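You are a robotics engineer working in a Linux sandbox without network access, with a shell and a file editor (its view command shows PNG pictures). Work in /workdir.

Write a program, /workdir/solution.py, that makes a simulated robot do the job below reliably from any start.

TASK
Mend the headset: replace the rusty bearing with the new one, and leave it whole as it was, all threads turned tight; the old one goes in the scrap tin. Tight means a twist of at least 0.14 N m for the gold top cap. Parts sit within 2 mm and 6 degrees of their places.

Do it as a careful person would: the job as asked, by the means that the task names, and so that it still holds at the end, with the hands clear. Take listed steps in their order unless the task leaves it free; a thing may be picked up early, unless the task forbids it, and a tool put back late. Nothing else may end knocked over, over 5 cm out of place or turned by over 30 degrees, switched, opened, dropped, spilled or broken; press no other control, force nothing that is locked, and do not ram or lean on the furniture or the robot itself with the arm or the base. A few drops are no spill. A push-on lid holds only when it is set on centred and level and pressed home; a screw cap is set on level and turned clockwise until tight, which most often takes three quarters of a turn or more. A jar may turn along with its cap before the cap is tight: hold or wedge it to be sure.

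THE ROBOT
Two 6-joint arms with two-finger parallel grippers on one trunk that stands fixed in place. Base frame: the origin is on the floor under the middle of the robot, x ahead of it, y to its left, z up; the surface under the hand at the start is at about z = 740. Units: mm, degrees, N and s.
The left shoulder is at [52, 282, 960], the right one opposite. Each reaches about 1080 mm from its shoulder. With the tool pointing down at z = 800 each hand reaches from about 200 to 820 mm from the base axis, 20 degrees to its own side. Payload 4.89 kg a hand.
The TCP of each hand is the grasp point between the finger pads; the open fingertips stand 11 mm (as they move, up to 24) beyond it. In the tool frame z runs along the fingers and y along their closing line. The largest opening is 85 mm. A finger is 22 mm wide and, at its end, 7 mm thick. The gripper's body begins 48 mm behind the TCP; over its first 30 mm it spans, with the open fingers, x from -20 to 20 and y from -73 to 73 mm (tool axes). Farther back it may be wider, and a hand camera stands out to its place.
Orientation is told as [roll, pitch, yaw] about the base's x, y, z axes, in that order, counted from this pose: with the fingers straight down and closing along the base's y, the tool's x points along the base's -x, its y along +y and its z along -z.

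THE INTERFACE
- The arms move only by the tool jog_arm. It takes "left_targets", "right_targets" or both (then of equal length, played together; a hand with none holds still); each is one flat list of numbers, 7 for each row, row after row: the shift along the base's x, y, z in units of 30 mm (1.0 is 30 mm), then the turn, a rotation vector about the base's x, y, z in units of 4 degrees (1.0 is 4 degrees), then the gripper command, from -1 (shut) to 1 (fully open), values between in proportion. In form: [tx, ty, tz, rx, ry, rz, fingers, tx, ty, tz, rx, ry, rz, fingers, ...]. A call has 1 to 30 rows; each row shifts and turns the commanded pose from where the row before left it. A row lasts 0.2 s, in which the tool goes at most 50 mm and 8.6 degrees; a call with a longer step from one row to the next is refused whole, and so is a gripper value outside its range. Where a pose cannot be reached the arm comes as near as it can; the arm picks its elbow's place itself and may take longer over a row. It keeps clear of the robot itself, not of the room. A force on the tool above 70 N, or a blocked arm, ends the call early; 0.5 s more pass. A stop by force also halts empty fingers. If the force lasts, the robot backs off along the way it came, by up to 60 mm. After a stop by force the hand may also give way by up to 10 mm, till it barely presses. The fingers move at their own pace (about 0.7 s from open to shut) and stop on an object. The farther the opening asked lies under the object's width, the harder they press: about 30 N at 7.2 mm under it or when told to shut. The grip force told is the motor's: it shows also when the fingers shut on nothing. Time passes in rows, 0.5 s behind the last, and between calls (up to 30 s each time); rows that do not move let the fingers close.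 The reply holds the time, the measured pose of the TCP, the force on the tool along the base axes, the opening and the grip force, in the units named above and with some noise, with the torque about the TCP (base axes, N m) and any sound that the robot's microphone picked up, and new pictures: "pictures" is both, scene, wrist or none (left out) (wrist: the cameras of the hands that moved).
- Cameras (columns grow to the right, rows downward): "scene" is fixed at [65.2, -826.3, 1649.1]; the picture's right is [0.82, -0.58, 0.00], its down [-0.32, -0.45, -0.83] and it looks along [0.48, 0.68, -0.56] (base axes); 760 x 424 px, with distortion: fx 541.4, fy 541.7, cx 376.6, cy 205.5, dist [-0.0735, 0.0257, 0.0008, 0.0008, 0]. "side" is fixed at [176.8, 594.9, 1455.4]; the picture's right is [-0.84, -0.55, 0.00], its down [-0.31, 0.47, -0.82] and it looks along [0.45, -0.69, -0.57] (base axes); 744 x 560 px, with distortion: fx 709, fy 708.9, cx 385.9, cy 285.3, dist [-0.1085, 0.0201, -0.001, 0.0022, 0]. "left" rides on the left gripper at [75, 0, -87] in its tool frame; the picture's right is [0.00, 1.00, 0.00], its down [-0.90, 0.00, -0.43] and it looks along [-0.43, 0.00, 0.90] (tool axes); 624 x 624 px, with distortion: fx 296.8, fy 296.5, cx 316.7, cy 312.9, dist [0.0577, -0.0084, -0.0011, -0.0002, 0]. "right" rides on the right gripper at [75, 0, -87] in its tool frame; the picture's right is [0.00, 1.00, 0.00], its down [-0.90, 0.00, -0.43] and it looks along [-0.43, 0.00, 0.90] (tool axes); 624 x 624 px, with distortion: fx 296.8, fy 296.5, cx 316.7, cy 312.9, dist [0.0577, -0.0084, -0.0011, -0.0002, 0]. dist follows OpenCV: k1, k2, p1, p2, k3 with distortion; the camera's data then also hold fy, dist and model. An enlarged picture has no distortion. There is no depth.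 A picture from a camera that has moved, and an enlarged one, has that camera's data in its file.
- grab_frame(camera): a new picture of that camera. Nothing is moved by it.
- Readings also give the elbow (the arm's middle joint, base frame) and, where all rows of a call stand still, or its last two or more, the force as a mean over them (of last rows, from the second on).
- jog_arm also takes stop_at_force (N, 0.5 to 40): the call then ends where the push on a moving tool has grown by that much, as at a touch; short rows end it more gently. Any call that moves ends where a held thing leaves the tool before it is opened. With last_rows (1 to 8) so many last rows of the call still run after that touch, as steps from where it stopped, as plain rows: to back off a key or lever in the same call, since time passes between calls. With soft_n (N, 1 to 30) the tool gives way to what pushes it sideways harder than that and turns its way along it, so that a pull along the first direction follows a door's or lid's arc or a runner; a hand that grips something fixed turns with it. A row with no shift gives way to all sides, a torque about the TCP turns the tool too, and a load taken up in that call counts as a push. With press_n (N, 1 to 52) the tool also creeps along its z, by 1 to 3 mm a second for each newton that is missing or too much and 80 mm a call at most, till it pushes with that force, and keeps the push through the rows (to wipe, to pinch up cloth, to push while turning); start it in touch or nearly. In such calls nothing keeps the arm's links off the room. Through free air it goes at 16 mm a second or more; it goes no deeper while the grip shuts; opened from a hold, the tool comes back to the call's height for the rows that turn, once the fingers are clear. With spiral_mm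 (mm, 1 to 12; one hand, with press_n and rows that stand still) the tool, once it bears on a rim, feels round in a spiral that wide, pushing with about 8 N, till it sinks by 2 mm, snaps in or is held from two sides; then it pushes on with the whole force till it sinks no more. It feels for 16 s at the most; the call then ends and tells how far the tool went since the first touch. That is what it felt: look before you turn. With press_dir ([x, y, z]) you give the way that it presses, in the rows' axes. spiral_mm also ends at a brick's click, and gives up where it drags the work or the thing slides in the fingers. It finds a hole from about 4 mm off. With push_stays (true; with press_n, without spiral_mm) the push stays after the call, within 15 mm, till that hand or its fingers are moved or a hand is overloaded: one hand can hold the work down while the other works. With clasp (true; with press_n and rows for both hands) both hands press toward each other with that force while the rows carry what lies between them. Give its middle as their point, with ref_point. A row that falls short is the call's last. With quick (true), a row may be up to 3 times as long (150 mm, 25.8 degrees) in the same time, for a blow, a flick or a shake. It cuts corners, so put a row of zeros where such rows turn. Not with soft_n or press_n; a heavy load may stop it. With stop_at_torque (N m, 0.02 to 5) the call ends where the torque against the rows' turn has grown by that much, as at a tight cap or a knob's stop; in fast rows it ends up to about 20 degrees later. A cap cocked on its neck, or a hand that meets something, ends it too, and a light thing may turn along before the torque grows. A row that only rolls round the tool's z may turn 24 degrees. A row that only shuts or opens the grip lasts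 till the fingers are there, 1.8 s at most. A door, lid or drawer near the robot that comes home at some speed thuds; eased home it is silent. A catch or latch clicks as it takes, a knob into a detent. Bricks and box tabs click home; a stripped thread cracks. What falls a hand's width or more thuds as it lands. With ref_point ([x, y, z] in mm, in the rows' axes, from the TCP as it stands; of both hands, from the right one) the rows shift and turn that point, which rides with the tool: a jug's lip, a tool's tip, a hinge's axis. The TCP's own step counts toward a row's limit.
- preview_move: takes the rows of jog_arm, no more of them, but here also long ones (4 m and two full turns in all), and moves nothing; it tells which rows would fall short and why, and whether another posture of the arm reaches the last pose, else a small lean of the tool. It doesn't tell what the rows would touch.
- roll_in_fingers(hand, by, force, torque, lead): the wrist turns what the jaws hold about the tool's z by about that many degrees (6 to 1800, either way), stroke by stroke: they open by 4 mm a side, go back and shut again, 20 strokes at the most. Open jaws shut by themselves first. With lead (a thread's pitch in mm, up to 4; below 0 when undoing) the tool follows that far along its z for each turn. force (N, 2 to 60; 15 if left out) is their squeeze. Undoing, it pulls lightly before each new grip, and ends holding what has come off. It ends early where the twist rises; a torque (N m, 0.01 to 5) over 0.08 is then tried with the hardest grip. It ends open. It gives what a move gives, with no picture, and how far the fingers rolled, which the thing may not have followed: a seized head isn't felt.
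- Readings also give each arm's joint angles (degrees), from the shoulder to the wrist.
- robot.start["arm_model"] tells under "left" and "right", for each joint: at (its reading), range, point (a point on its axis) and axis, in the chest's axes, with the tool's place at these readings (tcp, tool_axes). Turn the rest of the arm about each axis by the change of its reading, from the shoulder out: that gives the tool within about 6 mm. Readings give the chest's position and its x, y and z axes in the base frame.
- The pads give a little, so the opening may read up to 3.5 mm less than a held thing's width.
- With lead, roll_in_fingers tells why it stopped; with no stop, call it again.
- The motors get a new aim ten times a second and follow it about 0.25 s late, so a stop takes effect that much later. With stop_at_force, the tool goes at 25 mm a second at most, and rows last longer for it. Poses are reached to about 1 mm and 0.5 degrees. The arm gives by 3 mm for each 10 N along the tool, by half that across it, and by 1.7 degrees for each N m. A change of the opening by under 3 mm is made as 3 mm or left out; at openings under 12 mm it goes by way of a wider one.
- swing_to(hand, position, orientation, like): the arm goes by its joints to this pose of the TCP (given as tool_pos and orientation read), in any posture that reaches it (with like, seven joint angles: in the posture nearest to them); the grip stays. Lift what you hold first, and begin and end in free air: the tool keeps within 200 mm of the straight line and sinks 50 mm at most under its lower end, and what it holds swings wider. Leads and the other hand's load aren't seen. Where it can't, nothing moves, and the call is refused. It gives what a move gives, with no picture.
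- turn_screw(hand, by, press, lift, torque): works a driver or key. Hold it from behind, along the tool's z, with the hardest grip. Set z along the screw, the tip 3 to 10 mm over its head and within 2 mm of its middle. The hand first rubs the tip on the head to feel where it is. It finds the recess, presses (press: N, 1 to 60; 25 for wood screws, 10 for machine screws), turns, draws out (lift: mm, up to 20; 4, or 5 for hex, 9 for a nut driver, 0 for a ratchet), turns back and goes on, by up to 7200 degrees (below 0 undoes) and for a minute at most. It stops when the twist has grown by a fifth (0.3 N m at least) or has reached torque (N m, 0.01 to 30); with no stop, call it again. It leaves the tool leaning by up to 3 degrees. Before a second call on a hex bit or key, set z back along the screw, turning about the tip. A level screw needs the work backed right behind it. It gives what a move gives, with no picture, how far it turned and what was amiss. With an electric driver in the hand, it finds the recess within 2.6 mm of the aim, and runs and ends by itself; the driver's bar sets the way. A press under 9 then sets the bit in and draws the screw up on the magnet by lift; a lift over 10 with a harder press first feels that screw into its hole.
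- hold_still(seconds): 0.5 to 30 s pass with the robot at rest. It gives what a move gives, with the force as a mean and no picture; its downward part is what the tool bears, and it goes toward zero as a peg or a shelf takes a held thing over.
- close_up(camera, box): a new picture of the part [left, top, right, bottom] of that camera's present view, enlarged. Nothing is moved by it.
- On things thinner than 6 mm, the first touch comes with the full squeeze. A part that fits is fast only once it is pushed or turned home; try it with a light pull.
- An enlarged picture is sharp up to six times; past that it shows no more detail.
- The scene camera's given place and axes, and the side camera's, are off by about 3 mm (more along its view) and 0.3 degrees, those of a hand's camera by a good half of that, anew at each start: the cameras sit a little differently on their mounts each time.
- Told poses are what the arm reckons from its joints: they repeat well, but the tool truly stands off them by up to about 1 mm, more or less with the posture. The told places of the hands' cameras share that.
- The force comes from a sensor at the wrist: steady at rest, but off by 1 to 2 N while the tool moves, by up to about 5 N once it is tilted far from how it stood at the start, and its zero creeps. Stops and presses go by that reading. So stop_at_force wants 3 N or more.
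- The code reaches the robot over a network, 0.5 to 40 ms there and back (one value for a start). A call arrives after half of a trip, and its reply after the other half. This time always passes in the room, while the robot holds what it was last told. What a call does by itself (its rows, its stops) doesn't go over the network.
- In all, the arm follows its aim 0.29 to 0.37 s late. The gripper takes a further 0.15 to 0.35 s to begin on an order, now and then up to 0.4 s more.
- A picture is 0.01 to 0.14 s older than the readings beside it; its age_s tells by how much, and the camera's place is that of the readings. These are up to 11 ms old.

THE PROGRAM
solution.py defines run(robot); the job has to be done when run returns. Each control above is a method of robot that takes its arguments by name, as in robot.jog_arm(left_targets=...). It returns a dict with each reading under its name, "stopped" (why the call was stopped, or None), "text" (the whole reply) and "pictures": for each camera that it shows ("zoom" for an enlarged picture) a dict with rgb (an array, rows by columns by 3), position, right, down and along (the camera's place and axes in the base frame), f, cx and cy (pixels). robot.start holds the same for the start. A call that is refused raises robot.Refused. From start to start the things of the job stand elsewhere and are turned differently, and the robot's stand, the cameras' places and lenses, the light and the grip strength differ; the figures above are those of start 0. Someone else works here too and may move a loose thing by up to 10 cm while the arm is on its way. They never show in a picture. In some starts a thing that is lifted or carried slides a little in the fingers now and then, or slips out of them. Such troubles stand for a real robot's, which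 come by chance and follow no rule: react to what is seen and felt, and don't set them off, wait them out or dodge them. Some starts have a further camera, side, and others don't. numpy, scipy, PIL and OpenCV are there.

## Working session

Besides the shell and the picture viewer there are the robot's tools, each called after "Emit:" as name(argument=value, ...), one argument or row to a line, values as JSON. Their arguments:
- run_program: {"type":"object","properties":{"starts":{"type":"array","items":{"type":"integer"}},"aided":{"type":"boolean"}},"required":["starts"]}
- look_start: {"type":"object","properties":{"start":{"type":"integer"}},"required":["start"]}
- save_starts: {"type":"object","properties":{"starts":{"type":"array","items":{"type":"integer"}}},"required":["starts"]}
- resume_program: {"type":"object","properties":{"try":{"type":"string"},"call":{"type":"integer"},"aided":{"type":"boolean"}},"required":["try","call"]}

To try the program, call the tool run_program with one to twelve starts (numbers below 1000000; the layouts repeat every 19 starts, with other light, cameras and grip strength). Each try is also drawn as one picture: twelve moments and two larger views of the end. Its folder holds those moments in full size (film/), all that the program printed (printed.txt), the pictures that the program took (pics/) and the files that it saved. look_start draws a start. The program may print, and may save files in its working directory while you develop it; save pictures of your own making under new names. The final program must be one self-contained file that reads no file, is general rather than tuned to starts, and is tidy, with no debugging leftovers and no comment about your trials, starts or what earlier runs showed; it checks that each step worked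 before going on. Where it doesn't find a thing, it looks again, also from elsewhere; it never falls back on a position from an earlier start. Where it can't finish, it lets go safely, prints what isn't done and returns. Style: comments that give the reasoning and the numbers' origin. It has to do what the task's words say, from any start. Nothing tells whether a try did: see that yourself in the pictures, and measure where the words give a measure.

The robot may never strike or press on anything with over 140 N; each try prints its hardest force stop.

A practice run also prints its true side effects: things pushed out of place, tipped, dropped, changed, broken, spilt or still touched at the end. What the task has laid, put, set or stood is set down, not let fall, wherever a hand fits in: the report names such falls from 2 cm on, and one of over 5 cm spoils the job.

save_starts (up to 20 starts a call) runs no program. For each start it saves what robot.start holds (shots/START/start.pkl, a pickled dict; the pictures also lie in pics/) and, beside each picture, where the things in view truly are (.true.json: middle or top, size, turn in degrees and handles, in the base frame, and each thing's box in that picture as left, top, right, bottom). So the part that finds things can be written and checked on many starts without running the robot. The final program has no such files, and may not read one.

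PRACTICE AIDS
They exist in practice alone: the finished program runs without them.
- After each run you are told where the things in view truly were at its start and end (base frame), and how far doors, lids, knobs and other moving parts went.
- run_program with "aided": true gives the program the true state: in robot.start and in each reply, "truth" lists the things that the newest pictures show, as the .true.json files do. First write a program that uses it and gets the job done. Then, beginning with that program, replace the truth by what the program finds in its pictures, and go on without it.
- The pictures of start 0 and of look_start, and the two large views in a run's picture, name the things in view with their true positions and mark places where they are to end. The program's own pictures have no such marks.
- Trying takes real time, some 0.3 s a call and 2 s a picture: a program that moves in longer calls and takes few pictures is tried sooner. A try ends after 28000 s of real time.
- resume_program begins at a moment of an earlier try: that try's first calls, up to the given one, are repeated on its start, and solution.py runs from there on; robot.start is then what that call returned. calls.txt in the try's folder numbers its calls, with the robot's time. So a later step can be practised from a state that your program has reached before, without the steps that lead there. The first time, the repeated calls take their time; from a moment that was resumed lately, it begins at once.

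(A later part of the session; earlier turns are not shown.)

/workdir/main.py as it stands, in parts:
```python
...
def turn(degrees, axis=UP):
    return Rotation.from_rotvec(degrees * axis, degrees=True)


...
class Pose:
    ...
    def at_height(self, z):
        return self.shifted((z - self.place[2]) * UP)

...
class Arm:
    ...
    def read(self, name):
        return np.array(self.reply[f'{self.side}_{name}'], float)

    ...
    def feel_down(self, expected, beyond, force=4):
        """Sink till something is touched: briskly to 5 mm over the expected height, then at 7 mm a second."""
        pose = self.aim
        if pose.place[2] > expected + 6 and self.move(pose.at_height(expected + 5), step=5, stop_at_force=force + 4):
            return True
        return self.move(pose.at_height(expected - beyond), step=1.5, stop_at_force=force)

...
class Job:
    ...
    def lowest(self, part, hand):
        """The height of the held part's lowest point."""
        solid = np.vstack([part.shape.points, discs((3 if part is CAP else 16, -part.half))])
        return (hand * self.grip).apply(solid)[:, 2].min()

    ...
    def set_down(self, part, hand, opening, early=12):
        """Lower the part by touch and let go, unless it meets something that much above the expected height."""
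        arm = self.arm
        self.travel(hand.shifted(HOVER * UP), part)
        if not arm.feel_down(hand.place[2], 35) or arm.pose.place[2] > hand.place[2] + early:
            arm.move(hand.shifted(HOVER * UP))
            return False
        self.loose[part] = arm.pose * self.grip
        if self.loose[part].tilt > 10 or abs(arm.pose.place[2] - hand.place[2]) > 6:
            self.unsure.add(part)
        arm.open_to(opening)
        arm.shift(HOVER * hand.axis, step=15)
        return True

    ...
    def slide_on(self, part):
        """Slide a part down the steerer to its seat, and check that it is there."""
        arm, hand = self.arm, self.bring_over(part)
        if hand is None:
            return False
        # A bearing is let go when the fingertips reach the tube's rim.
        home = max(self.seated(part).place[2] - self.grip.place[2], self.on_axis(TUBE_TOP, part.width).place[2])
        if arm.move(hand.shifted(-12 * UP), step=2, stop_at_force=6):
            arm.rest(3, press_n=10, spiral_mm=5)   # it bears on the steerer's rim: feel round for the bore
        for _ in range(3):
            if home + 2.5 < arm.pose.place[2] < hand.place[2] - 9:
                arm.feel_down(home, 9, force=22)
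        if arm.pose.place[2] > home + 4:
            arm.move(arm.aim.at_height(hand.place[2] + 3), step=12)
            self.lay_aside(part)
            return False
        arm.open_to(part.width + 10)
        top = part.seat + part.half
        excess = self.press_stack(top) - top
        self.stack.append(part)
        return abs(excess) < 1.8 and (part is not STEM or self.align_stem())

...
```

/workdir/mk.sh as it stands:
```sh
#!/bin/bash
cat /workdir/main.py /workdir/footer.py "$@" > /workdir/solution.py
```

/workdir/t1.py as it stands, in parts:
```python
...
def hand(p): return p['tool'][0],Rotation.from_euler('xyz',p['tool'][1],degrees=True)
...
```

```bash
cd /workdir && sed -n '/c104 .*> carry bearing cover lay_aside/,/> carry rusty/p' runs/026_start104/log.txt | cut -c1-230 | head -30; echo ......; awk '$1>=245 && $1<=345' runs/026_start104/log.txt | cut -c1-230
```

```text
 167.4 c104  > carry bearing cover lay_aside
 167.4 c104   > take_off bearing cover
 168.7 c105      . l 1  [573.9, -51.8, 810.2] [0.0, -0.1, 0.0] F [0.1, 0.1, -0.5] Tz 0.0 w 57.5 j6 31.5 
 171.2 c106      . l 9  [704.8, 24.9, 951.9] [0.0, 0.0, 0.0] F [-0.2, 0.4, -0.1] Tz 0.03 w 57.5 j6 21.2 
 172.3 c107      . l 2  [705.0, 24.8, 900.6] [0.0, -0.1, 0.0] F [0.3, 0.5, 0.5] Tz 0.01 w 57.5 j6 21.2 
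 174.0 c108      . l 5 {'stop_at_force': 8} [705.0, 24.8, 880.4] [0.0, 0.0, 0.0] F [0.6, 0.3, 0.5] Tz 0.02 w 57.5 j6 21.2 
 176.3 c109      . l 1  [705.0, 24.8, 880.4] [0.0, 0.0, 0.0] F [0.2, 0.1, 0.5] Tz 0.02 w 45.6 j6 21.2 
 180.0 c110      . l 15 {'stop_at_force': 20} [704.8, 25.1, 952.3] [0.0, 0.0, 0.0] F [0.5, 0.1, -1.0] Tz 0.01 w 45.6 j6 21.2 
 180.0 c110   < take_off  
 180.0 c110   > check_grip bearing cover
 180.0 c111   < check_grip True v17 a0.76 grip <[  1.9   0.  -21.1] yaw0.0 tilt2.3> abs <[706.7  25.1 931.2] yaw0.0 tilt2.3> TRUE [705.  25. 934.] yaw0.0 tilt0
 180.0 c111   > lay_aside bearing cover
 180.0 c111    > plan_release bearing cover 55.60
 180.0 c111    < plan_release <[503.  -91.8 767.4] yaw-0.1 tilt0.0> 
 180.0 c111    > set_down bearing cover <[503.  -91.8 767.4] yaw-0.1 tilt0.0> 55.60 12
 183.2 c112       . l 11  [503.4, -92.2, 813.1] [0.0, -0.1, 0.0] F [0.3, 0.1, -0.1] Tz 0.02 w 45.6 j6 37.7 
 185.7 c113       . l 9 {'stop_at_force': 8} [503.4, -92.5, 771.9] [0.0, 0.0, 0.0] F [-0.2, 0.3, -0.1] Tz 0.02 w 45.6 j6 37.7 
 188.0 c114       . l 27 {'stop_at_force': 4} [503.7, -92.2, 763.6] [0.0, -0.1, 0.0] F [0.4, -0.5, 0.9] Tz 0.02 w 45.6 j6 37.7 STOP stopped in row 9 (left hand): the force on the tool changed by as much as was asked; the commanded
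 189.3 c115       . l 1  [503.7, -92.2, 763.6] [0.0, -0.1, 0.0] F [-0.1, 0.1, 0.6] Tz 0.02 w 55.6 j6 37.7 
 190.8 c116       . l 4  [503.5, -91.7, 808.0] [0.0, -0.1, 0.0] F [0.1, 0.3, -0.8] Tz -0.01 w 55.6 j6 37.6 
 190.8 c116    < set_down True 
 190.8 c116   < lay_aside True 
 190.8 c116  < carry  
 190.8 c116  > carry rusty bearing scrap
......
 246.1 c153       . l 2  [704.3, 25.7, 944.1] [-0.1, 0.2, -0.4] F [0.5, 1.3, -0.3] Tz -0.02 w 41.3 j6 20.8 
 246.1 c153    < bring_over <[704.1  25.1 943.7] yaw-0.1 tilt0.0> 
 248.2 c154      . l 7 {'stop_at_force': 6} [704.2, 25.6, 931.4] [-0.1, 0.2, -0.4] F [0.6, 0.5, 0.3] Tz 0.03 w 41.3 j6 20.8 
 251.0 c155      . l 10 {'stop_at_force': 26} [704.3, 25.5, 883.9] [-0.1, 0.2, -0.4] F [0.1, 0.0, -0.1] Tz 0.03 w 41.3 j6 20.8 
 253.7 c156      . l 10 {'stop_at_force': 22} [704.6, 25.4, 877.1] [0.0, 0.1, -0.4] F [-2.0, 1.4, 13.6] Tz 0.02 w 41.3 j6 20.8 
 255.6 c157      . l 1  [704.5, 25.5, 877.2] [0.0, 0.2, -0.4] F [-0.2, 0.0, 0.1] Tz 0.03 w 51.3 j6 20.8 
 255.6 c157    > press_stack 119
 256.6 c158       . l 1  [704.8, 24.5, 887.2] [0.0, 0.2, -0.4] F [0.2, 0.4, -0.7] Tz -0.01 w 51.3 j6 20.9 
 258.1 c159       . l 1  [704.8, 24.4, 887.2] [0.0, 0.2, -0.4] F [0.0, 0.2, -0.6] Tz -0.01 w 36.5 j6 20.9 
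 259.0 c160       . l 1 {'stop_at_force': 12} [704.9, 24.7, 885.4] [0.0, 0.2, -0.4] F [0.5, 0.1, 1.1] Tz -0.01 w 36.5 j6 20.9 
 260.6 c161       . l 9 {'stop_at_force': 8} [705.0, 24.6, 885.3] [0.1, 0.2, -0.4] F [0.2, 0.1, 1.5] Tz -0.01 w 36.5 j6 20.9 STOP stopped in row 5 (left hand): the force on the tool changed by as much as was asked; the commanded p
 262.7 c162       . l 10 {'stop_at_force': 16} [705.1, 24.5, 885.8] [0.2, -0.3, -0.4] F [-0.3, -1.6, 3.0] Tz 0.0 w 31.6 j6 21.0 STOP stopped in row 8 (left hand): the force on the tool changed by as much as was asked; the commande
 265.2 c163       . l 13 {'stop_at_force': 24} [704.7, 24.9, 885.1] [0.4, -0.5, -0.5] F [0.2, -0.6, 2.4] Tz 0.01 w 36.7 j6 21.1 STOP stopped in row 10 (left hand): the force on the tool changed by as much as was asked; the command
 266.1 c164       . l 1  [704.6, 25.1, 891.5] [-0.2, -0.1, -0.4] F [0.1, -0.3, -0.6] Tz -0.01 w 36.7 j6 20.8 
 266.1 c164    < press_stack 122.69 
 266.1 c164   < slide_on False 
 266.1 c164   > take_off new bearing
 267.4 c165      . l 1  [704.6, 25.0, 891.5] [-0.2, -0.1, -0.4] F [0.5, 0.2, -0.4] Tz 0.0 w 53.7 j6 20.8 
 268.5 c166      . l 2  [703.7, 24.8, 953.3] [-0.2, 0.4, 0.1] F [0.4, 0.5, -0.6] Tz 0.0 w 53.7 j6 21.3 
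 269.7 c167      . l 2  [704.1, 25.8, 892.1] [-0.2, 0.5, 0.1] F [0.2, -0.2, 0.2] Tz 0.03 w 53.7 j6 21.2 
 271.0 c168      . l 3 {'stop_at_force': 8} [705.3, 25.1, 880.9] [-0.2, 0.4, 0.1] F [0.2, 0.0, 0.2] Tz 0.02 w 53.7 j6 21.2 
 272.1 c169      . l 1  [705.2, 25.2, 880.7] [-0.5, 0.4, 0.1] F [0.3, 0.2, -0.1] Tz 0.03 w 44.8 j6 21.1 
 274.0 c170      . l 6 {'stop_at_force': 4} [705.2, 25.3, 876.6] [-0.4, 0.4, 0.1] F [0.1, 0.3, 1.4] Tz 0.02 w 44.8 j6 21.1 STOP stopped in row 6 (left hand): the force on the tool changed by as much as was asked; the commanded pos
 274.9 c171      . l 1  [705.2, 25.3, 876.6] [-0.5, 0.4, 0.1] F [0.1, 0.1, 0.6] Tz 0.01 w 44.8 j6 21.1 
 277.1 c172      . l 1  [705.5, 25.2, 877.3] [-0.4, 0.4, 0.1] F [-0.3, 0.6, 1.9] Tz 0.01 w 41.6 j6 21.2 
 281.0 c173      . l 16 {'stop_at_force': 20} [704.9, 25.4, 953.6] [-0.4, 0.4, 0.1] F [-0.4, 0.6, -1.1] Tz 0.0 w 41.6 j6 21.2 
 281.0 c173   < take_off  
 281.0 c173   > check_grip new bearing
 281.0 c174   < check_grip True v27 a0.76 grip <[  1.2   0.  -20.6] yaw0.0 tilt3.2> abs <[706.   25.3 932.9] yaw0.1 tilt2.9> TRUE [705.  25. 934.] yaw0.0 tilt6
 281.0 c174   > slide_on new bearing
 281.0 c174    > bring_over new bearing
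 282.7 c175       . l 4  [703.3, 85.0, 955.0] [0.0, -0.1, 0.1] F [0.0, -0.4, -0.3] Tz 0.01 w 41.6 j6 17.0 
 282.7 c175     > check_grip new bearing
 282.7 c176     < check_grip True v28 a0.76 grip <[  1.2  -0.  -20.6] yaw0.0 tilt3.2> abs <[704.5  85.  934.4] yaw0.1 tilt3.3> TRUE [704.  85. 935.] yaw0.0 tilt7
 283.9 c177       . l 2  [703.3, 24.7, 949.8] [0.1, -0.1, 0.1] F [0.3, 0.9, -0.4] Tz 0.03 w 41.6 j6 21.4 
 283.9 c177    < bring_over <[703.4  25.2 949.8] yaw-0.1 tilt0.0> 
 285.8 c178      . l 6 {'stop_at_force': 6} [703.3, 24.8, 937.1] [0.0, -0.1, 0.1] F [0.3, 0.3, -0.2] Tz 0.03 w 41.6 j6 21.5 
 288.7 c179      . l 11 {'stop_at_force': 26} [703.6, 24.6, 883.6] [0.0, -0.1, 0.1] F [-0.2, 0.2, 0.0] Tz 0.02 w 41.6 j6 21.4 
 291.5 c180      . l 10 {'stop_at_force': 22} [703.9, 24.8, 877.0] [0.1, -0.3, 0.1] F [0.0, 1.6, 13.9] Tz 0.02 w 41.6 j6 21.5 
 293.6 c181      . l 1  [703.9, 24.8, 877.1] [0.1, -0.3, 0.1] F [0.2, 0.4, 0.2] Tz 0.02 w 51.6 j6 21.5 
 293.6 c181    > press_stack 119
 294.5 c182       . l 1  [705.0, 24.8, 891.6] [0.0, 0.2, 0.1] F [-0.1, 0.3, -0.6] Tz 0.0 w 51.6 j6 21.3 
 295.9 c183       . l 1  [705.0, 24.9, 891.7] [0.0, 0.2, 0.1] F [-0.1, 0.2, -0.9] Tz 0.0 w 36.7 j6 21.3 
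 297.0 c184       . l 2 {'stop_at_force': 12} [705.0, 25.2, 887.1] [0.0, 0.2, 0.1] F [0.3, 0.2, -0.1] Tz 0.02 w 36.5 j6 21.3 
 299.3 c185       . l 9 {'stop_at_force': 8} [704.3, 24.8, 881.9] [0.0, 0.2, 0.1] F [0.1, 0.3, 1.0] Tz 0.03 w 36.7 j6 21.4 STOP stopped in row 9 (left hand): the force on the tool changed by as much as was asked; the commanded pos
 300.2 c186       . l 1  [704.4, 24.8, 887.4] [0.0, 0.2, 0.1] F [0.1, 0.4, -0.7] Tz 0.01 w 36.7 j6 21.4 
 300.2 c186    < press_stack 119.49 
 300.2 c186   < slide_on True 
 300.2 c186  < carry  
 300.2 c186  > carry bearing cover slide_on
 300.2 c186   > pick_up bearing cover
 300.2 c186    > locate bearing cover
 300.2 c186     > plan_grasp bearing cover <[505.6 -92.2 742.5] yaw0.0 tilt2.4>
 300.2 c186     < plan_grasp (<[505.  -92.2 763.7] yaw-0.1 tilt2.4> 59.40 w45.4) 
 301.5 c187       . l 1  [704.5, 24.9, 887.4] [0.0, 0.2, 0.1] F [0.8, 0.3, -0.5] Tz 0.01 w 59.7 j6 21.4 
 304.7 c188       . l 12  [503.4, -92.1, 809.2] [0.0, -2.5, -0.3] F [0.0, 0.5, -0.1] Tz 0.03 w 59.7 j6 38.0 
 304.7 c189    < locate <[505.1 -92.6 742.5] yaw5.4 tilt2.4> v29 a0.96 TRUE [504. -93. 746.] yaw0.0 tilt0
 304.7 c189    > plan_grasp bearing cover <[505.1 -92.6 742.5] yaw5.4 tilt2.4>
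 304.7 c189    < plan_grasp (<[504.4 -92.6 763.7] yaw-0.1 tilt2.4> 59.40 w45.4) 
 305.8 c190      . l 1  [502.4, -92.1, 809.2] [0.0, -2.5, -0.3] F [0.1, 0.6, 0.3] Tz 0.02 w 59.7 j6 38.0 
 307.3 c191      . l 4 {'stop_at_force': 8} [503.3, -93.0, 789.5] [0.0, -2.5, -0.3] F [0.1, 0.4, -0.1] Tz 0.01 w 59.7 j6 38.0 
 309.8 c192      . l 9 {'stop_at_force': 5} [504.2, -92.9, 764.4] [0.0, -2.5, -0.3] F [0.3, 0.7, 0.3] Tz 0.02 w 59.7 j6 38.0 
 309.8 c192   < pick_up RAISED Slipped()
 309.8 c192   > recover bearing cover
 310.7 c193      . l 1  [504.2, -93.0, 764.5] [0.0, -2.5, -0.3] F [-0.2, 1.0, 0.1] Tz 0.02 w 59.7 j6 38.0 
 311.6 c194      . l 1  [503.9, -92.2, 778.8] [0.0, -2.5, -0.3] F [0.1, 0.2, -0.5] Tz -0.01 w 59.7 j6 37.9 
 313.4 c195      . l 5  [504.0, -92.1, 779.0] [0.0, -2.5, -0.3] F [-0.2, 0.3, -0.9] Tz -0.01 w 59.7 j6 37.9 
 313.4 c195   < recover  
 313.4 c195   > pick_up bearing cover
 313.4 c195    > locate bearing cover
 313.4 c195     > find bearing cover [504.2 -92.9 764.4]
 315.7 c196        . l 8  [484.3, -92.5, 1050.4] [-0.1, -0.4, -0.3] F [0.1, 0.6, -0.4] Tz -0.01 w 59.7 j6 38.6 
 315.7 c198      = recognise bearing cover (<[504.  -92.3 745.9] yaw1.5 tilt0.0> 0.99) v31 TRUE [504. -93. 746.] yaw0.0 tilt0
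 315.7 c199      = recognise bearing cover (<[348.1 -88.3 780.9] yaw3.3 tilt180.0> 0.54) v32 TRUE [504. -93. 746.] yaw0.0 tilt0
 315.7 c200      = recognise bearing cover (<[347.7 -52.2 780.9] yaw-6.3 tilt180.0> 0.55) v33 TRUE [504. -93. 746.] yaw0.0 tilt0
 315.7 c201      = recognise bearing cover (<[325.3 -85.  780.9] yaw3.2 tilt0.0> 0.52) v34 TRUE [504. -93. 746.] yaw0.0 tilt0
 321.5 c202        . l 1  [484.5, -92.6, 1050.1] [-0.1, -0.3, -0.3] F [0.4, 0.1, -0.7] Tz 0.0 w 85.3 j6 38.6 
 323.3 c203        . l 5  [430.6, -40.5, 965.5] [-0.3, -0.3, -35.3] F [0.3, 0.4, -0.1] Tz 0.02 w 85.3 j6 2.7 
 325.9 c205        . l 9  [430.3, -144.6, 964.7] [0.2, -0.3, 34.9] F [-0.1, 0.3, -0.5] Tz 0.0 w 85.3 j6 80.3 
 325.9 c206      = recognise bearing cover (<[503.1 -92.4 745.9] yaw17.4 tilt0.0> 0.98) v35 v36 TRUE [504. -93. 746.] yaw0.0 tilt0
 325.9 c206     < find <[503.1 -92.4 745.9] yaw17.4 tilt0.0> 
 325.9 c206    < locate <[503.1 -92.4 745.9] yaw17.4 tilt0.0> v36 a0.98 TRUE [504. -93. 746.] yaw0.0 tilt0
 325.9 c206    > plan_grasp bearing cover <[503.1 -92.4 745.9] yaw17.4 tilt0.0>
 325.9 c206    < plan_grasp (<[503.1 -92.4 763.3] yaw-75.1 tilt0.0> 59.40 w45.4) 
 329.6 c207      . l 1  [430.2, -144.7, 965.0] [0.1, -0.3, 34.8] F [0.2, 0.7, -0.9] Tz 0.02 w 59.1 j6 80.2 
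 333.9 c208      . l 18  [503.6, -92.7, 808.2] [-0.4, -0.1, -75.2] F [0.5, 0.5, 0.0] Tz 0.02 w 59.1 j6 -37.6 
 335.4 c209      . l 4 {'stop_at_force': 8} [503.3, -93.0, 788.9] [-0.4, -0.2, -75.2] F [0.2, 0.3, 0.2] Tz 0.02 w 59.1 j6 -37.6 
 337.9 c210      . l 9 {'stop_at_force': 5} [503.5, -92.1, 763.6] [-0.3, -0.2, -75.2] F [0.4, 0.7, 0.6] Tz 0.04 w 59.1 j6 -37.6 
 340.0 c211      . l 1  [503.6, -92.1, 763.7] [-0.4, -0.2, -75.2] F [0.2, 0.9, 0.6] Tz 0.03 w 46.4 j6 -37.6 
 341.5 c212      . l 4  [503.6, -92.4, 808.5] [-0.4, -0.2, -75.2] F [-0.1, 0.4, -0.8] Tz 0.01 w 46.4 j6 -37.6 
 341.5 c212   < pick_up  
 341.5 c212   > check_grip bearing cover
 341.5 c213   < check_grip True v37 a0.96 grip <[ -0.2  -0.  -18.3] yaw92.6 tilt0.9> abs <[503.4 -92.3 790.2] yaw17.4 tilt1.0> TRUE [504. -92. 791.] yaw0.0 tilt0
 341.5 c213   > slide_on bearing cover
 341.5 c213    > bring_over bearing cover
```

```bash
cd /workdir && for d in runs/023_* runs/024_* runs/025_* runs/026_*; do echo -n "$(basename $d) "; awk '/> carry new bearing/,/> carry bearing cover slide_on/' $d/log.txt | grep -E '< press_stack|< check_grip|RAISED|< bring_over *$' | sed -E 's/.*< press_stack ([0-9.]+).*/P\1/; s/.*check_grip (True|False) v[0-9]+ a([0-9.]+) grip <\[ *([-0-9.]+) +[-0-9.]+ +([-0-9.]+) *\] yaw[-0-9.]+ tilt([0-9.]+).*TRUE.*tilt([0-9]+).*/g(\3,\4,t\5\/\6)/; s/.*RAISED.*/X/; s/.*bring_over.*/aside/; s/.*check_grip.*/g?/' | tr '\n' ' ' | cut -c1-200; echo; done
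```

```text
023_start57 g(-0.5,-11.,t0.4/0) g(-0.6,-10.9,t0.5/0) P119.84 

023_start58 g(0.3,-14.4,t0.2/0) g(0.3,-14.4,t0.2/1) P119.71 

023_start59 g(-0.8,-13.9,t0.2/0) g(-0.7,-14.1,t0.2/0) P119.54 

023_start60 g(-0.5,-14.5,t0.1/0) g(-0.5,-14.5,t0.1/0) P119.84 

023_start61 g(-1.6,-11.8,t0.5/0) g(-1.5,-12.,t0.4/0) P119.65 

023_start62 g(0.2,-15.1,t0.1/0) g(0.2,-15.,t0.1/1) P119.60 

023_start63 g(-0.4,-13.4,t0.2/0) g(-0.3,-13.4,t0.2/0) P119.44 

023_start64 g(0.2,-15.2,t0.2/0) g(0.4,-15.4,t0.4/0) P119.55 

023_start65 g(0.,-13.6,t0.1/0) g(0.,-13.6,t0.2/0) P119.25 

023_start66 g(-0.6,-14.2,t0.1/0) g(-0.5,-14.4,t0.1/0) P119.76 

024_start67 g(-0.6,-14.,t0.1/0) g(-0.5,-14.1,t0.1/0) P119.61 

024_start68 g(0.2,-13.8,t0.2/0) g(0.2,-13.8,t0.2/0) P119.54 

024_start69 g(-0.2,-14.8,t0.2/0) g(-0.1,-14.8,t0.2/0) P119.70 

024_start70 g(-0.3,-15.3,t0.3/0) g(-0.4,-15.2,t0.2/0) P119.75 

024_start71 g(-0.7,-13.2,t0.2/1) g(-0.7,-13.3,t0.2/1) P119.41 

024_start72 g(-0.4,-13.,t0.2/0) g(-0.4,-13.1,t0.1/0) P119.55 

024_start73 g(-0.3,-13.8,t0.2/0) g(-0.2,-13.9,t0.3/0) P119.65 

024_start74 g(-0.6,-15.2,t0.4/0) g(-0.7,-15.,t0.2/0) P119.49 

024_start75 g(-0.5,-13.9,t0.4/0) g(-0.5,-13.9,t0.4/0) P119.44 

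025_start76 g(-0.3,-15.6,t0.4/0) X X P115.28 g(-0.7,-14.3,t0.1/0) g(-0.7,-14.3,t0.1/0) P119.26 

025_start77 X g(1.8,-11.3,t126.6/9) aside g(-0.9,-19.9,t0.6/180) g(-0.8,-20.1,t0.8/180) P119.39 

025_start82 g(-0.2,-12.7,t0.5/0) g(-0.3,-12.7,t0.6/0) X X P119.59 g(0.2,-21.7,t0.2/0) g(0.2,-21.6,t0.3/0) P119.56 

025_start91 X g(-1.4,-13.5,t0.0/0) g(-1.3,-13.6,t0.1/0) P119.70 

025_start94 g(-0.3,-11.9,t0.3/0) X X P115.30 g(0.5,-16.7,t0.3/34) g(0.3,-16.3,t0.4/1) P119.59 

026_start100 g(-0.2,-12.6,t0.5/0) g(-0.1,-12.7,t0.4/0) P119.64 

026_start101 g(-0.,-13.1,t0.3/0) g(0.,-13.2,t0.2/0) P122.31 g(0.9,-20.,t6.5/6) aside g(0.6,-20.2,t0.3/0) g(0.7,-20.4,t0.2/0) P119.64 

026_start102 g(-0.5,-13.5,t0.3/0) g(-0.3,-13.7,t0.2/0) P119.84 

026_start103 g(0.6,-14.4,t0.2/0) g(0.7,-14.5,t0.2/0) P119.76 

026_start104 g(0.3,-14.3,t0.1/0) g(0.5,-14.5,t0.2/0) P122.69 g(1.2,-20.6,t3.2/6) g(1.2,-20.6,t3.2/7) P119.49 

026_start105 g(-0.1,-14.3,t0.4/0) g(-0.,-14.4,t0.2/0) P119.50 
```

```bash
cd /workdir && for d in runs/026_start101 runs/026_start102 runs/026_start103 runs/024_start73 runs/024_start74; do echo "== $d"; grep '< gauge_headset' $d/log.txt; awk '/> carry new bearing/,/> carry bearing cover slide_on/' $d/log.txt | awk '/< bring_over/,/< press_stack/' | head -16 | cut -c1-170; done
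```

```text
== runs/026_start101
  36.8 c31   < gauge_headset  foot [ 555.2 -224.6  740.6] heading 0.3 right
 234.6 c151    < bring_over <[ 555.2 -224.6  942.8] yaw0.3 tilt0.0> 
 236.5 c152      . r 6 {'stop_at_force': 6} [555.7, -224.9, 931.3] [0.2, 0.0, 0.3] F [0.2, -0.3, 0.7] Tz 0.02 w 41.1 j6 6.6 
 239.1 c153      . r 10 {'stop_at_force': 26} [555.5, -225.0, 883.9] [0.2, 0.0, 0.3] F [0.8, -0.6, -0.1] Tz 0.01 w 41.1 j6 6.5 
 241.8 c154      . r 10 {'stop_at_force': 22} [556.0, -224.8, 877.6] [0.0, -0.1, 0.3] F [-2.9, -1.0, 19.7] Tz -0.02 w 41.1 j6 6.6 
 243.4 c155      . r 1  [556.2, -224.7, 877.0] [0.1, 0.0, 0.3] F [0.2, 0.5, 0.1] Tz 0.01 w 51.3 j6 6.6 
 243.4 c155    > press_stack 119
 244.3 c156       . r 1  [554.1, -224.6, 887.1] [0.1, 0.0, 0.3] F [0.4, -0.2, -0.5] Tz -0.01 w 51.3 j6 6.6 
 245.5 c157       . r 1  [554.0, -224.6, 887.1] [0.1, 0.0, 0.3] F [-0.1, -0.3, -0.9] Tz 0.0 w 36.0 j6 6.6 
 247.2 c158       . r 8 {'stop_at_force': 8} [554.4, -224.7, 885.6] [0.1, 0.0, 0.3] F [-0.2, -1.1, 1.1] Tz 0.02 w 36.3 j6 6.6 STOP stopped in row 6 (right hand): the forc
 249.3 c159       . r 10 {'stop_at_force': 16} [554.6, -224.4, 885.3] [0.4, -0.4, 0.3] F [-0.2, -0.5, 3.2] Tz 0.01 w 36.0 j6 6.5 STOP stopped in row 8 (right hand): the f
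 251.8 c160       . r 13 {'stop_at_force': 24} [554.3, -223.8, 885.6] [0.4, -0.4, 0.4] F [-0.8, 0.6, 5.0] Tz 0.0 w 32.4 j6 6.5 STOP stopped in row 10 (right hand): the fo
 253.2 c161       . r 1  [554.5, -225.0, 889.4] [0.3, 0.0, 0.4] F [0.4, -0.5, -0.4] Tz -0.01 w 36.3 j6 6.4 
 253.2 c161    < press_stack 122.31 
 277.5 c176    < bring_over  
 277.5 c176   < slide_on False 
 277.5 c176   > pick_up new bearing
== runs/026_start102
  39.1 c31   < gauge_headset  foot [655.2 374.2 741.2] heading -0.0 left
 242.6 c151    < bring_over <[655.5 374.2 943.9] yaw-0.0 tilt0.0> 
 244.7 c152      . l 7 {'stop_at_force': 6} [655.8, 374.8, 931.6] [0.0, 0.1, 0.2] F [0.6, -0.1, -0.5] Tz -0.01 w 41.2 j6 -8.4 
 247.4 c153      . l 10 {'stop_at_force': 26} [655.7, 374.6, 883.8] [0.0, 0.0, 0.2] F [0.3, 0.2, -0.3] Tz 0.0 w 41.2 j6 -8.4 
 250.1 c154      . l 10 {'stop_at_force': 22} [656.3, 374.5, 878.3] [0.0, -0.1, 0.2] F [-1.9, -0.1, 17.7] Tz 0.0 w 41.2 j6 -8.4 
 252.2 c155      . l 1  [656.1, 374.5, 878.6] [0.0, 0.1, 0.2] F [0.6, -0.1, -0.3] Tz 0.0 w 51.1 j6 -8.4 
 252.2 c155    > press_stack 119
 253.1 c156       . l 1  [654.2, 373.9, 887.2] [0.0, 0.0, 0.2] F [0.2, -0.2, -0.3] Tz -0.01 w 51.1 j6 -8.4 
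 254.4 c157       . l 1  [654.3, 373.9, 887.1] [0.0, 0.1, 0.2] F [0.3, 0.0, -0.5] Tz -0.01 w 36.3 j6 -8.4 
 256.4 c158       . l 8 {'stop_at_force': 8} [654.6, 373.9, 883.3] [0.0, 0.1, 0.2] F [0.2, 0.1, 0.8] Tz 0.0 w 36.3 j6 -8.4 STOP stopped in row 7 (left hand): the force on
 257.3 c159       . l 1  [654.2, 373.8, 889.0] [0.0, 0.1, 0.2] F [0.2, 0.2, -0.4] Tz -0.01 w 36.3 j6 -8.4 
 257.3 c159    < press_stack 119.84 
== runs/026_start103
  52.3 c42   < gauge_headset  foot [755.1 275.6 740.4] heading 0.2 left
 255.9 c162    < bring_over <[754.4 275.6 944. ] yaw0.2 tilt0.0> 
 257.8 c163      . l 6 {'stop_at_force': 6} [754.8, 275.3, 932.3] [0.1, 0.1, 0.3] F [0.2, -0.4, -0.6] Tz 0.01 w 41.3 j6 1.2 
 260.5 c164      . l 10 {'stop_at_force': 26} [755.0, 275.5, 882.9] [0.1, 0.1, 0.3] F [0.1, -0.3, -0.9] Tz 0.02 w 41.3 j6 1.2 
 263.2 c165      . l 10 {'stop_at_force': 22} [755.1, 275.1, 877.3] [0.0, -0.2, 0.3] F [-1.1, -0.6, 15.5] Tz 0.0 w 41.3 j6 1.1 
 264.9 c166      . l 1  [755.1, 275.3, 876.4] [0.0, -0.2, 0.3] F [0.1, 0.4, 0.1] Tz 0.01 w 51.2 j6 1.2 
 264.9 c166    > press_stack 119
 265.8 c167       . l 1  [755.0, 275.3, 892.2] [0.0, -0.2, 0.3] F [0.0, 0.1, -0.8] Tz 0.01 w 51.2 j6 1.1 
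 267.1 c168       . l 1  [755.0, 275.3, 892.3] [0.0, -0.2, 0.3] F [-0.2, 0.3, -0.7] Tz 0.0 w 36.5 j6 1.1 
 268.2 c169       . l 2 {'stop_at_force': 12} [755.2, 275.2, 886.7] [0.0, -0.2, 0.3] F [0.4, 0.1, -0.1] Tz 0.02 w 36.5 j6 1.1 
 270.4 c170       . l 9 {'stop_at_force': 8} [754.9, 275.4, 882.4] [0.0, -0.2, 0.3] F [0.0, 0.3, 1.0] Tz 0.01 w 36.5 j6 1.1 STOP stopped in row 8 (left hand): the force o
 271.2 c171       . l 1  [754.8, 275.3, 887.9] [0.0, -0.2, 0.3] F [-0.2, 0.4, 0.0] Tz -0.02 w 36.5 j6 1.1 
 271.2 c171    < press_stack 119.76 
== runs/024_start73
  44.8 c37   < gauge_headset  foot [805.   25.4 739.1] heading 0.2 left
 248.9 c157    < bring_over <[805.2  25.4 942. ] yaw0.2 tilt0.0> 
 250.8 c158      . l 6 {'stop_at_force': 6} [804.8, 24.8, 930.0] [-0.1, 0.1, 0.1] F [0.2, 0.0, 0.1] Tz -0.04 w 41.2 j6 18.8 
 253.5 c159      . l 10 {'stop_at_force': 26} [804.7, 24.9, 882.1] [-0.1, 0.1, 0.1] F [0.2, 0.2, -0.2] Tz -0.03 w 41.2 j6 18.8 
 256.2 c160      . l 10 {'stop_at_force': 22} [805.3, 24.6, 876.2] [0.0, 0.0, 0.1] F [-2.3, 1.0, 14.6] Tz -0.03 w 41.2 j6 18.8 
 258.3 c161      . l 1  [805.2, 24.7, 876.4] [0.0, 0.2, 0.1] F [-0.4, -0.3, 0.6] Tz -0.02 w 51.2 j6 18.8 
 258.3 c161    > press_stack 119
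 259.2 c162       . l 1  [804.6, 26.2, 885.3] [-0.1, 0.2, 0.1] F [-0.4, 0.5, -0.4] Tz -0.06 w 51.2 j6 18.8 
 260.5 c163       . l 1  [804.6, 26.2, 885.6] [-0.1, 0.2, 0.1] F [-0.1, 0.1, -0.4] Tz -0.05 w 36.4 j6 18.8 
 262.6 c164       . l 8 {'stop_at_force': 8} [804.8, 26.0, 881.0] [0.0, 0.2, 0.1] F [-0.7, 0.7, 1.1] Tz -0.03 w 36.4 j6 18.8 STOP stopped in row 8 (left hand): the force 
 263.5 c165       . l 1  [804.6, 26.0, 886.6] [0.0, 0.2, 0.1] F [-0.1, 0.1, -0.6] Tz -0.06 w 36.4 j6 18.8 
 263.5 c165    < press_stack 119.65 
== runs/024_start74
  38.1 c32   < gauge_headset  foot [755.3 374.6 740.1] heading -0.1 left
 231.8 c152    < bring_over <[756.  374.6 944.1] yaw-0.1 tilt0.0> 
 233.6 c153      . l 6 {'stop_at_force': 6} [755.7, 374.5, 932.1] [0.1, 0.0, 0.0] F [-0.1, -0.2, -0.3] Tz 0.01 w 41.1 j6 -7.3 
 236.2 c154      . l 10 {'stop_at_force': 26} [755.8, 374.6, 882.5] [0.1, 0.0, 0.0] F [-0.2, -0.6, 0.2] Tz -0.01 w 41.1 j6 -7.3 
 238.8 c155      . l 10 {'stop_at_force': 22} [756.3, 374.5, 877.2] [0.1, -0.1, 0.0] F [-2.9, -0.8, 16.6] Tz -0.01 w 41.1 j6 -7.3 
 240.4 c156      . l 1  [756.5, 374.6, 876.4] [0.1, 0.0, 0.0] F [-0.2, -0.3, 0.3] Tz 0.0 w 51.1 j6 -7.3 
 240.4 c156    > press_stack 119
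 241.2 c157       . l 1  [754.9, 375.2, 886.6] [0.1, 0.0, 0.0] F [-0.6, -0.2, -0.9] Tz -0.02 w 51.1 j6 -7.4 
 242.5 c158       . l 1  [754.1, 374.5, 887.0] [0.1, 0.0, 0.0] F [-0.6, 0.0, -0.4] Tz -0.01 w 35.9 j6 -7.3 
 244.6 c159       . l 9 {'stop_at_force': 8} [754.1, 374.5, 881.9] [0.0, 0.0, 0.0] F [-0.4, -0.1, 0.9] Tz -0.02 w 35.9 j6 -7.3 STOP stopped in row 8 (left hand): the forc
 245.4 c160       . l 1  [754.3, 374.5, 888.1] [0.1, 0.0, 0.0] F [-0.1, -0.2, -0.9] Tz 0.0 w 35.9 j6 -7.3 
 245.4 c160    < press_stack 119.49 
```

```bash
cd /workdir && for d in runs/026_start10[0-5] runs/024_start7[0-3]; do echo "== $d $(grep -o 'foot \[[^]]*\]' $d/log.txt | tail -1)"; awk "/stop_at_force': 22/{print; n=3; next} n>0{n--; if (\$0 ~ / \. [lr] /) print}" $d/log.txt | sed -E "s/^ *[0-9.]+ c[0-9]+ +\. [lr] +[0-9]+ //; s/\{'stop_at_force': 22\}/\nP/; s/\] \[[^]]*\] F \[[^,]*, [^,]*, ([^]]*)\] Tz [-0-9.]+ w [0-9.]+ j6 [-0-9.]+ */ F\1/; s/\[[0-9.]+, [-0-9.]+, //; s/STOP.*/STOP/" | tr '\n' ' ' | sed 's/ P/\nP/g' | grep P; done
```

```text
== runs/026_start100 foot [705.   25.1 740.1]
P 876.7 F15.4  876.9 F-0.1  891.6 F-1.1 
P 877.9 F15.4  877.9 F-0.8  900.0 F-0.6 
P 893.2 F15.1  893.3 F-1.1  911.0 F-0.8 
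P 912.1 F16.1  912.3 F-1.1  949.7 F-1.0 
== runs/026_start101 foot [ 555.2 -224.6  740.6]
P 877.6 F19.7  877.0 F0.1  887.1 F-0.5 
P 877.5 F19.2  877.7 F0.4  887.2 F-0.7 
P 880.9 F2.0STOP  880.9 F0.5  903.8 F-1.2 
P 893.4 F20.1  893.5 F0.1  911.9 F-0.9 
P 912.1 F1.9STOP  912.1 F0.6  959.3 F-0.1 
== runs/026_start102 foot [655.2 374.2 741.2]
P 878.3 F17.7  878.6 F-0.3  887.2 F-0.3 
P 878.0 F14.0  878.0 F-0.3  902.7 F-0.8 
P 894.5 F16.6  893.7 F-0.4  912.4 F-0.5 
P 910.6 F12.8  909.8 F0.0  958.1 F-0.4 
== runs/026_start103 foot [755.1 275.6 740.4]
P 877.3 F15.5  876.4 F0.1  892.2 F-0.8 
P 878.9 F17.6  877.9 F0.1  901.4 F0.1 
P 893.6 F14.9  893.8 F0.0  910.9 F-0.8 
P 912.5 F15.4  912.7 F0.1  950.8 F-0.6 
== runs/026_start104 foot [704.6  25.1 740.2]
P 877.1 F13.6  877.2 F0.1  887.2 F-0.7 
P 877.0 F13.9  877.1 F0.2  891.6 F-0.6 
P 877.3 F13.3  877.3 F-0.2  900.7 F-0.3 
P 893.5 F16.1  893.5 F0.2  911.4 F-0.7 
P 909.8 F14.0  910.0 F0.5  956.0 F-0.7 
== runs/026_start105 foot [555.   75.3 740.2]
P 877.0 F16.0  877.3 F0.0  886.4 F-0.1 
P 876.5 F15.8  876.6 F0.2  901.1 F-0.1 
P 876.4 F19.1  876.5 F0.2  900.5 F-1.3 
P 892.0 F17.4  892.1 F0.4  916.1 F-0.4 
P 910.4 F14.7  910.5 F0.3  956.3 F-0.9 
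== runs/024_start70 foot [605.7  24.3 741. ]
P 877.8 F16.8  878.0 F0.1  887.4 F-0.4 
P 878.9 F15.6  878.9 F0.0  901.8 F0.8 
P 894.1 F18.2  894.2 F0.0  911.0 F-0.2 
P 911.6 F17.3  911.8 F0.6  950.9 F0.0 
== runs/024_start71 foot [555.5  75.4 740.2]
P 876.9 F18.7  876.2 F0.8  891.7 F0.4 
P 878.2 F17.9  878.2 F0.7  901.0 F0.7 
P 893.4 F18.6  893.5 F1.1  911.1 F0.3 
P 911.4 F19.5  911.7 F0.8  950.9 F-0.1 
== runs/024_start72 foot [ 555.  -224.6  740. ]
P 876.9 F20.3  877.2 F-0.1  886.7 F-0.2 
P 876.2 F15.0  876.4 F0.3  900.6 F-0.5 
P 892.7 F19.8  892.8 F-0.1  910.6 F-0.6 
P 908.7 F14.5  908.8 F0.1  956.2 F-1.2 
== runs/024_start73 foot [805.   25.4 739.1]
P 876.2 F14.6  876.4 F0.6  885.3 F-0.4 
P 876.1 F13.7  876.2 F0.2  900.0 F-0.5 
P 892.3 F16.9  892.4 F0.0  909.1 F-0.3 
P 910.4 F14.5  910.5 F0.3  949.8 F-0.1 
```

```bash
cd /workdir && cat > ed8.py <<'EOF'
s = open('main.py').read()
def rep(a, b):
    global s
    assert s.count(a) == 1, (s.count(a), a)
    s = s.replace(a, b)
rep("""                arm.feel_down(home, 9, force=22)
""", """                arm.feel_down(home, 16, force=20)   # arm and pads give by up to 13 mm under that push
""")
rep("""        self.loose[part] = arm.pose * self.grip
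        if self.loose[part].tilt > 10 or abs(arm.pose.place[2] - hand.place[2]) > 6:
            self.unsure.add(part)
""", """        pose = arm.pose * self.grip
        if pose.tilt > 10 or abs(arm.pose.place[2] - hand.place[2]) > 6:
            self.unsure.add(part)
        else:   # it comes to stand flat on what it has touched
            pose = Pose(pose.place, turn(pose.yaw)).at_height(self.lowest(part, hand) + part.half)
        self.loose[part] = pose
""")
open('main.py', 'w').write(s)
EOF
python3 ed8.py && python3 -c "import main" && ./mk.sh stress2.py
```

```text
(no output)
```

Emit:
run_program(
  starts=[106,107,108,109,110,111],
  aided=true,
)

```text
start 106: the program ran to its end; ended at 1039 s after 605 calls; force stops 0; side effects: none; picture: runs/027_start106/film.png
truly, at the start (base frame, mm): green head tube middle [805.0, 125.0, 815.0], turned -90.0 degrees; new bearing middle [788.0, 13.0, 762.0], turned -90.0 degrees; black bearing cover middle [805.0, 125.0, 862.0], turned -90.0 degrees; red steerer sleeve middle [805.0, 125.0, 875.0], turned -90.0 degrees; short black stem middle [773.0, 125.0, 903.0], turned -90.0 degrees; gold top cap middle [805.0, 125.0, 924.0], turned -90.0 degrees; scrap tin top [875.0, -10.0, 744.0], turned -93.0 degrees
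truly, at the end (base frame, mm): green head tube middle [805.0, 125.0, 815.0], turned -90.0 degrees; new bearing middle [805.0, 125.0, 855.0], turned -90.0 degrees; black bearing cover middle [805.0, 125.0, 862.0], turned -90.0 degrees; red steerer sleeve middle [805.0, 125.0, 875.0], turned -100.0 degrees; short black stem middle [773.0, 126.0, 903.0], turned -92.0 degrees; gold top cap middle [805.0, 125.0, 924.0], turned -49.0 degrees; rusty bearing middle [875.0, -10.0, 748.0], turned -89.0 degrees; scrap tin top [875.0, -10.0, 744.0], turned -93.0 degrees; scrap tin middle [875.0, -10.0, 754.0], turned -93.0 degrees; black cog spacer middle [775.0, 410.0, 761.0], turned -90.0 degrees
The headset is mended and the rusty bearing is in the tin.
t 1038.5 calls 605 views 85 cpu 73

start 107: the program ran to its end; ended at 925 s after 565 calls; force stops 1, the hardest at 70 N; side effects: none; picture: runs/027_start107/film.png
truly, at the start (base frame, mm): green head tube middle [555.0, 75.0, 815.0], turned -90.0 degrees; new bearing middle [538.0, -37.0, 762.0], turned -90.0 degrees; black bearing cover middle [555.0, 75.0, 862.0], turned -90.0 degrees; red steerer sleeve middle [555.0, 75.0, 875.0], turned -90.0 degrees; short black stem middle [523.0, 75.0, 903.0], turned -90.0 degrees; gold top cap middle [555.0, 75.0, 924.0], turned -90.0 degrees; scrap tin top [632.0, -91.0, 744.0], turned -93.0 degrees; black cog spacer middle [595.0, 360.0, 761.0], turned -90.0 degrees; black cog spacer middle [525.0, 360.0, 761.0], turned -90.0 degrees; black cog spacer middle [665.0, 360.0, 761.0], turned -90.0 degrees; gold base shim middle [595.0, 430.0, 761.0], turned -90.0 degrees; black cog spacer middle [525.0, 430.0, 761.0], turned -90.0 degrees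; black cog spacer middle [665.0, 430.0, 761.0], turned -90.0 degrees; red lockring middle [755.0, 360.0, 760.0], turned -90.0 degrees; scrap tin middle [632.0, -91.0, 754.0], turned -93.0 degrees; black cog spacer middle [595.0, 500.0, 761.0], turned -90.0 degrees
truly, at the end (base frame, mm): green head tube middle [555.0, 75.0, 815.0], turned -90.0 degrees; new bearing middle [555.0, 75.0, 855.0], turned -90.0 degrees; black bearing cover middle [555.0, 75.0, 862.0], turned -89.0 degrees; red steerer sleeve middle [555.0, 75.0, 875.0], turned -91.0 degrees; short black stem middle [523.0, 75.0, 903.0], turned -91.0 degrees; gold top cap middle [555.0, 75.0, 924.0], turned 85.0 degrees; rusty bearing middle [631.0, -90.0, 748.0], turned -88.0 degrees; scrap tin top [632.0, -91.0, 744.0], turned -93.0 degrees; scrap tin middle [632.0, -91.0, 754.0], turned -93.0 degrees; black cog spacer middle [525.0, 360.0, 761.0], turned -90.0 degrees
The headset is mended and the rusty bearing is in the tin.
t 925.4 calls 565 views 91 cpu 78

start 108: the program ran to its end; ended at 460 s after 307 calls; force stops 0; side effects: none; picture: runs/027_start108/film.png
truly, at the start (base frame, mm): green head tube middle [605.0, 25.0, 815.0], turned -90.0 degrees; new bearing middle [588.0, -87.0, 762.0], turned -90.0 degrees; black bearing cover middle [605.0, 25.0, 862.0], turned -90.0 degrees; red steerer sleeve middle [605.0, 25.0, 875.0], turned -90.0 degrees; short black stem middle [573.0, 25.0, 903.0], turned -90.0 degrees; gold top cap middle [605.0, 25.0, 924.0], turned -90.0 degrees; scrap tin top [679.0, -121.0, 744.0], turned -93.0 degrees; black cog spacer middle [575.0, 310.0, 761.0], turned -90.0 degrees; black cog spacer middle [645.0, 310.0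, 761.0], turned -90.0 degrees; black cog spacer middle [575.0, 380.0, 761.0], turned -90.0 degrees; gold base shim middle [645.0, 380.0, 761.0], turned -90.0 degrees; black cog spacer middle [715.0, 310.0, 761.0], turned -90.0 degrees; scrap tin middle [679.0, -121.0, 754.0], turned -93.0 degrees; black cog spacer middle [575.0, 450.0, 761.0], turned -90.0 degrees
truly, at the end (base frame, mm): crown race middle [605.0, 25.0, 771.0], turned -90.0 degrees; new bearing middle [605.0, 25.0, 774.0], turned -90.0 degrees; green head tube middle [605.0, 25.0, 815.0], turned -90.0 degrees; new bearing middle [615.0, 221.0, 758.0], turned 25.0 degrees; black bearing cover middle [405.0, -90.0, 746.0], turned -90.0 degrees; red steerer sleeve middle [475.0, -50.0, 747.0], turned -90.0 degrees; short black stem middle [443.0, 99.0, 760.0], turned -90.0 degrees; gold top cap middle [416.0, 25.0, 750.0], turned -21.0 degrees; rusty bearing middle [680.0, -120.0, 748.0], turned -90.0 degrees; scrap tin top [679.0, -121.0, 744.0], turned -93.0 degrees; scrap tin middle [679.0, -121.0, 754.0], turned -93.0 degrees; black cog spacer middle [575.0, 310.0, 761.0], turned -90.0 degrees
Could not fit the new bearing: the new bearing is nowhere to be seen.
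Not done: fit the new bearing; fit the bearing cover; fit the red sleeve; fit the stem; screw the cap tight; check the stem's heading.
t 459.6 calls 307 views 71 cpu 45

start 109: the program ran to its end; ended at 1033 s after 659 calls; force stops 0; side effects: none; picture: runs/027_start109/film.png
truly, at the start (base frame, mm): green head tube middle [555.0, 75.0, 815.0], turned -90.0 degrees; new bearing middle [538.0, -37.0, 762.0], turned -90.0 degrees; black bearing cover middle [555.0, 75.0, 862.0], turned -90.0 degrees; red steerer sleeve middle [555.0, 75.0, 875.0], turned -90.0 degrees; short black stem middle [523.0, 75.0, 903.0], turned -90.0 degrees; gold top cap middle [555.0, 75.0, 924.0], turned -90.0 degrees; scrap tin top [630.0, -94.0, 744.0], turned -92.0 degrees; black cog spacer middle [525.0, 360.0, 761.0], turned -90.0 degrees; black cog spacer middle [595.0, 360.0, 761.0], turned -90.0 degrees; black cog spacer middle [525.0, 430.0, 761.0], turned -90.0 degrees; black cog spacer middle [665.0, 360.0, 761.0], turned -90.0 degrees; gold base shim middle [595.0, 430.0, 761.0], turned -90.0 degrees; black cog spacer middle [665.0, 430.0, 761.0], turned -90.0 degrees; black cog spacer middle [525.0, 500.0, 761.0], turned -90.0 degrees; black cog spacer middle [595.0, 500.0, 761.0], turned -90.0 degrees; red lockring middle [755.0, 360.0, 760.0], turned -90.0 degrees
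truly, at the end (base frame, mm): green head tube middle [555.0, 75.0, 815.0], turned -90.0 degrees; new bearing middle [555.0, 75.0, 855.0], turned -90.0 degrees; black bearing cover middle [555.0, 75.0, 862.0], turned -87.0 degrees; red steerer sleeve middle [555.0, 75.0, 875.0], turned -88.0 degrees; short black stem middle [523.0, 74.0, 903.0], turned -88.0 degrees; gold top cap middle [555.0, 75.0, 924.0], turned -60.0 degrees; rusty bearing middle [628.0, -94.0, 748.0], turned -90.0 degrees; scrap tin top [630.0, -94.0, 744.0], turned -92.0 degrees; scrap tin middle [630.0, -94.0, 754.0], turned -92.0 degrees; black cog spacer middle [525.0, 360.0, 761.0], turned -90.0 degrees
The headset is mended and the rusty bearing is in the tin.
t 1033.2 calls 659 views 104 cpu 62

start 110: the program ran to its end; ended at 672 s after 430 calls; force stops 0; side effects: none; picture: runs/027_start110/film.png
truly, at the start (base frame, mm): green head tube middle [555.0, -225.0, 815.0], turned -90.0 degrees; new bearing middle [538.0, -337.0, 762.0], turned -90.0 degrees; black bearing cover middle [555.0, -225.0, 862.0], turned -90.0 degrees; red steerer sleeve middle [555.0, -225.0, 875.0], turned -90.0 degrees; short black stem middle [523.0, -225.0, 903.0], turned -90.0 degrees; gold top cap middle [555.0, -225.0, 924.0], turned -90.0 degrees; scrap tin top [426.0, -217.0, 744.0], turned -129.0 degrees; red junior jersey middle [723.0, -600.0, 772.0], its own corners (two of the hem, then the upper outer ends) [[644.0, -605.0, 741.0], [716.0, -597.0, 741.0], [772.0, -699.0, 741.0], [669.0, -524.0, 741.0]], the middle of its top edge [807.0, -623.0, 745.0], 21% lying open
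truly, at the end (base frame, mm): green head tube middle [555.0, -225.0, 815.0], turned -90.0 degrees; new bearing middle [555.0, -225.0, 855.0], turned -91.0 degrees; black bearing cover middle [555.0, -225.0, 863.0], turned -90.0 degrees; red steerer sleeve middle [555.0, -225.0, 876.0], turned -98.0 degrees; short black stem middle [320.0, -149.0, 760.0], turned -53.0 degrees; gold top cap middle [422.0, -359.0, 750.0], turned -49.0 degrees; rusty bearing middle [423.0, -215.0, 748.0], turned -103.0 degrees; scrap tin top [422.0, -215.0, 744.0], turned -126.0 degrees; scrap tin middle [422.0, -215.0, 754.0], turned -126.0 degrees; black cog spacer middle [525.0, 60.0, 761.0], turned -90.0 degrees
Could not fit the stem: the stem does not look as it should.
Not done: fit the stem; screw the cap tight; check the stem's heading.
t 672.1 calls 430 views 72 cpu 49

start 111: the program ran to its end; ended at 195 s after 128 calls; force stops 0; side effects: none; picture: runs/027_start111/film.png
truly, at the start (base frame, mm): green head tube middle [805.0, 25.0, 815.0], turned -90.0 degrees; new bearing middle [788.0, -87.0, 762.0], turned -90.0 degrees; black bearing cover middle [805.0, 25.0, 862.0], turned -90.0 degrees; red steerer sleeve middle [805.0, 25.0, 875.0], turned -90.0 degrees; short black stem middle [773.0, 25.0, 903.0], turned -90.0 degrees; gold top cap middle [805.0, 25.0, 924.0], turned -90.0 degrees; rusty bearing middle [805.0, 25.0, 855.0], turned -90.0 degrees; scrap tin top [665.0, 13.0, 744.0], turned 120.0 degrees; black cog spacer middle [775.0, 310.0, 761.0], turned -90.0 degrees; black cog spacer middle [775.0, 380.0, 761.0], turned -90.0 degrees; black cog spacer middle [775.0, 450.0, 761.0], turned -90.0 degrees; black cog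 spacer middle [845.0, 310.0, 761.0], turned -90.0 degrees; gold base shim middle [845.0, 380.0, 761.0], turned -90.0 degrees; black cog spacer middle [845.0, 450.0, 761.0], turned -90.0 degrees; black cog spacer middle [915.0, 310.0, 761.0], turned -90.0 degrees; black cog spacer middle [915.0, 380.0, 761.0], turned -90.0 degrees
truly, at the end (base frame, mm): green head tube middle [805.0, 25.0, 815.0], turned -90.0 degrees; new bearing middle [788.0, -87.0, 762.0], turned -90.0 degrees; black bearing cover middle [805.0, 25.0, 863.0], turned -90.0 degrees; red steerer sleeve middle [805.0, 25.0, 876.0], turned -90.0 degrees; short black stem middle [771.0, 25.0, 926.0], turned -90.0 degrees; gold top cap middle [606.0, 136.0, 750.0], turned -20.0 degrees; rusty bearing middle [805.0, 25.0, 855.0], turned -90.0 degrees; scrap tin top [665.0, 13.0, 744.0], turned 120.0 degrees; scrap tin middle [665.0, 13.0, 754.0], turned 120.0 degrees; black cog spacer middle [775.0, 310.0, 761.0], turned -90.0 degrees
Could not take off the stem: a part slipped.
Not done: take off the stem; take off the red sleeve; take off the bearing cover; put the rusty bearing in the tin; fit the new bearing; fit the bearing cover; fit the red sleeve; fit the stem; screw the cap tight; check the stem's heading.
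t 194.9 calls 128 views 13 cpu 6
```

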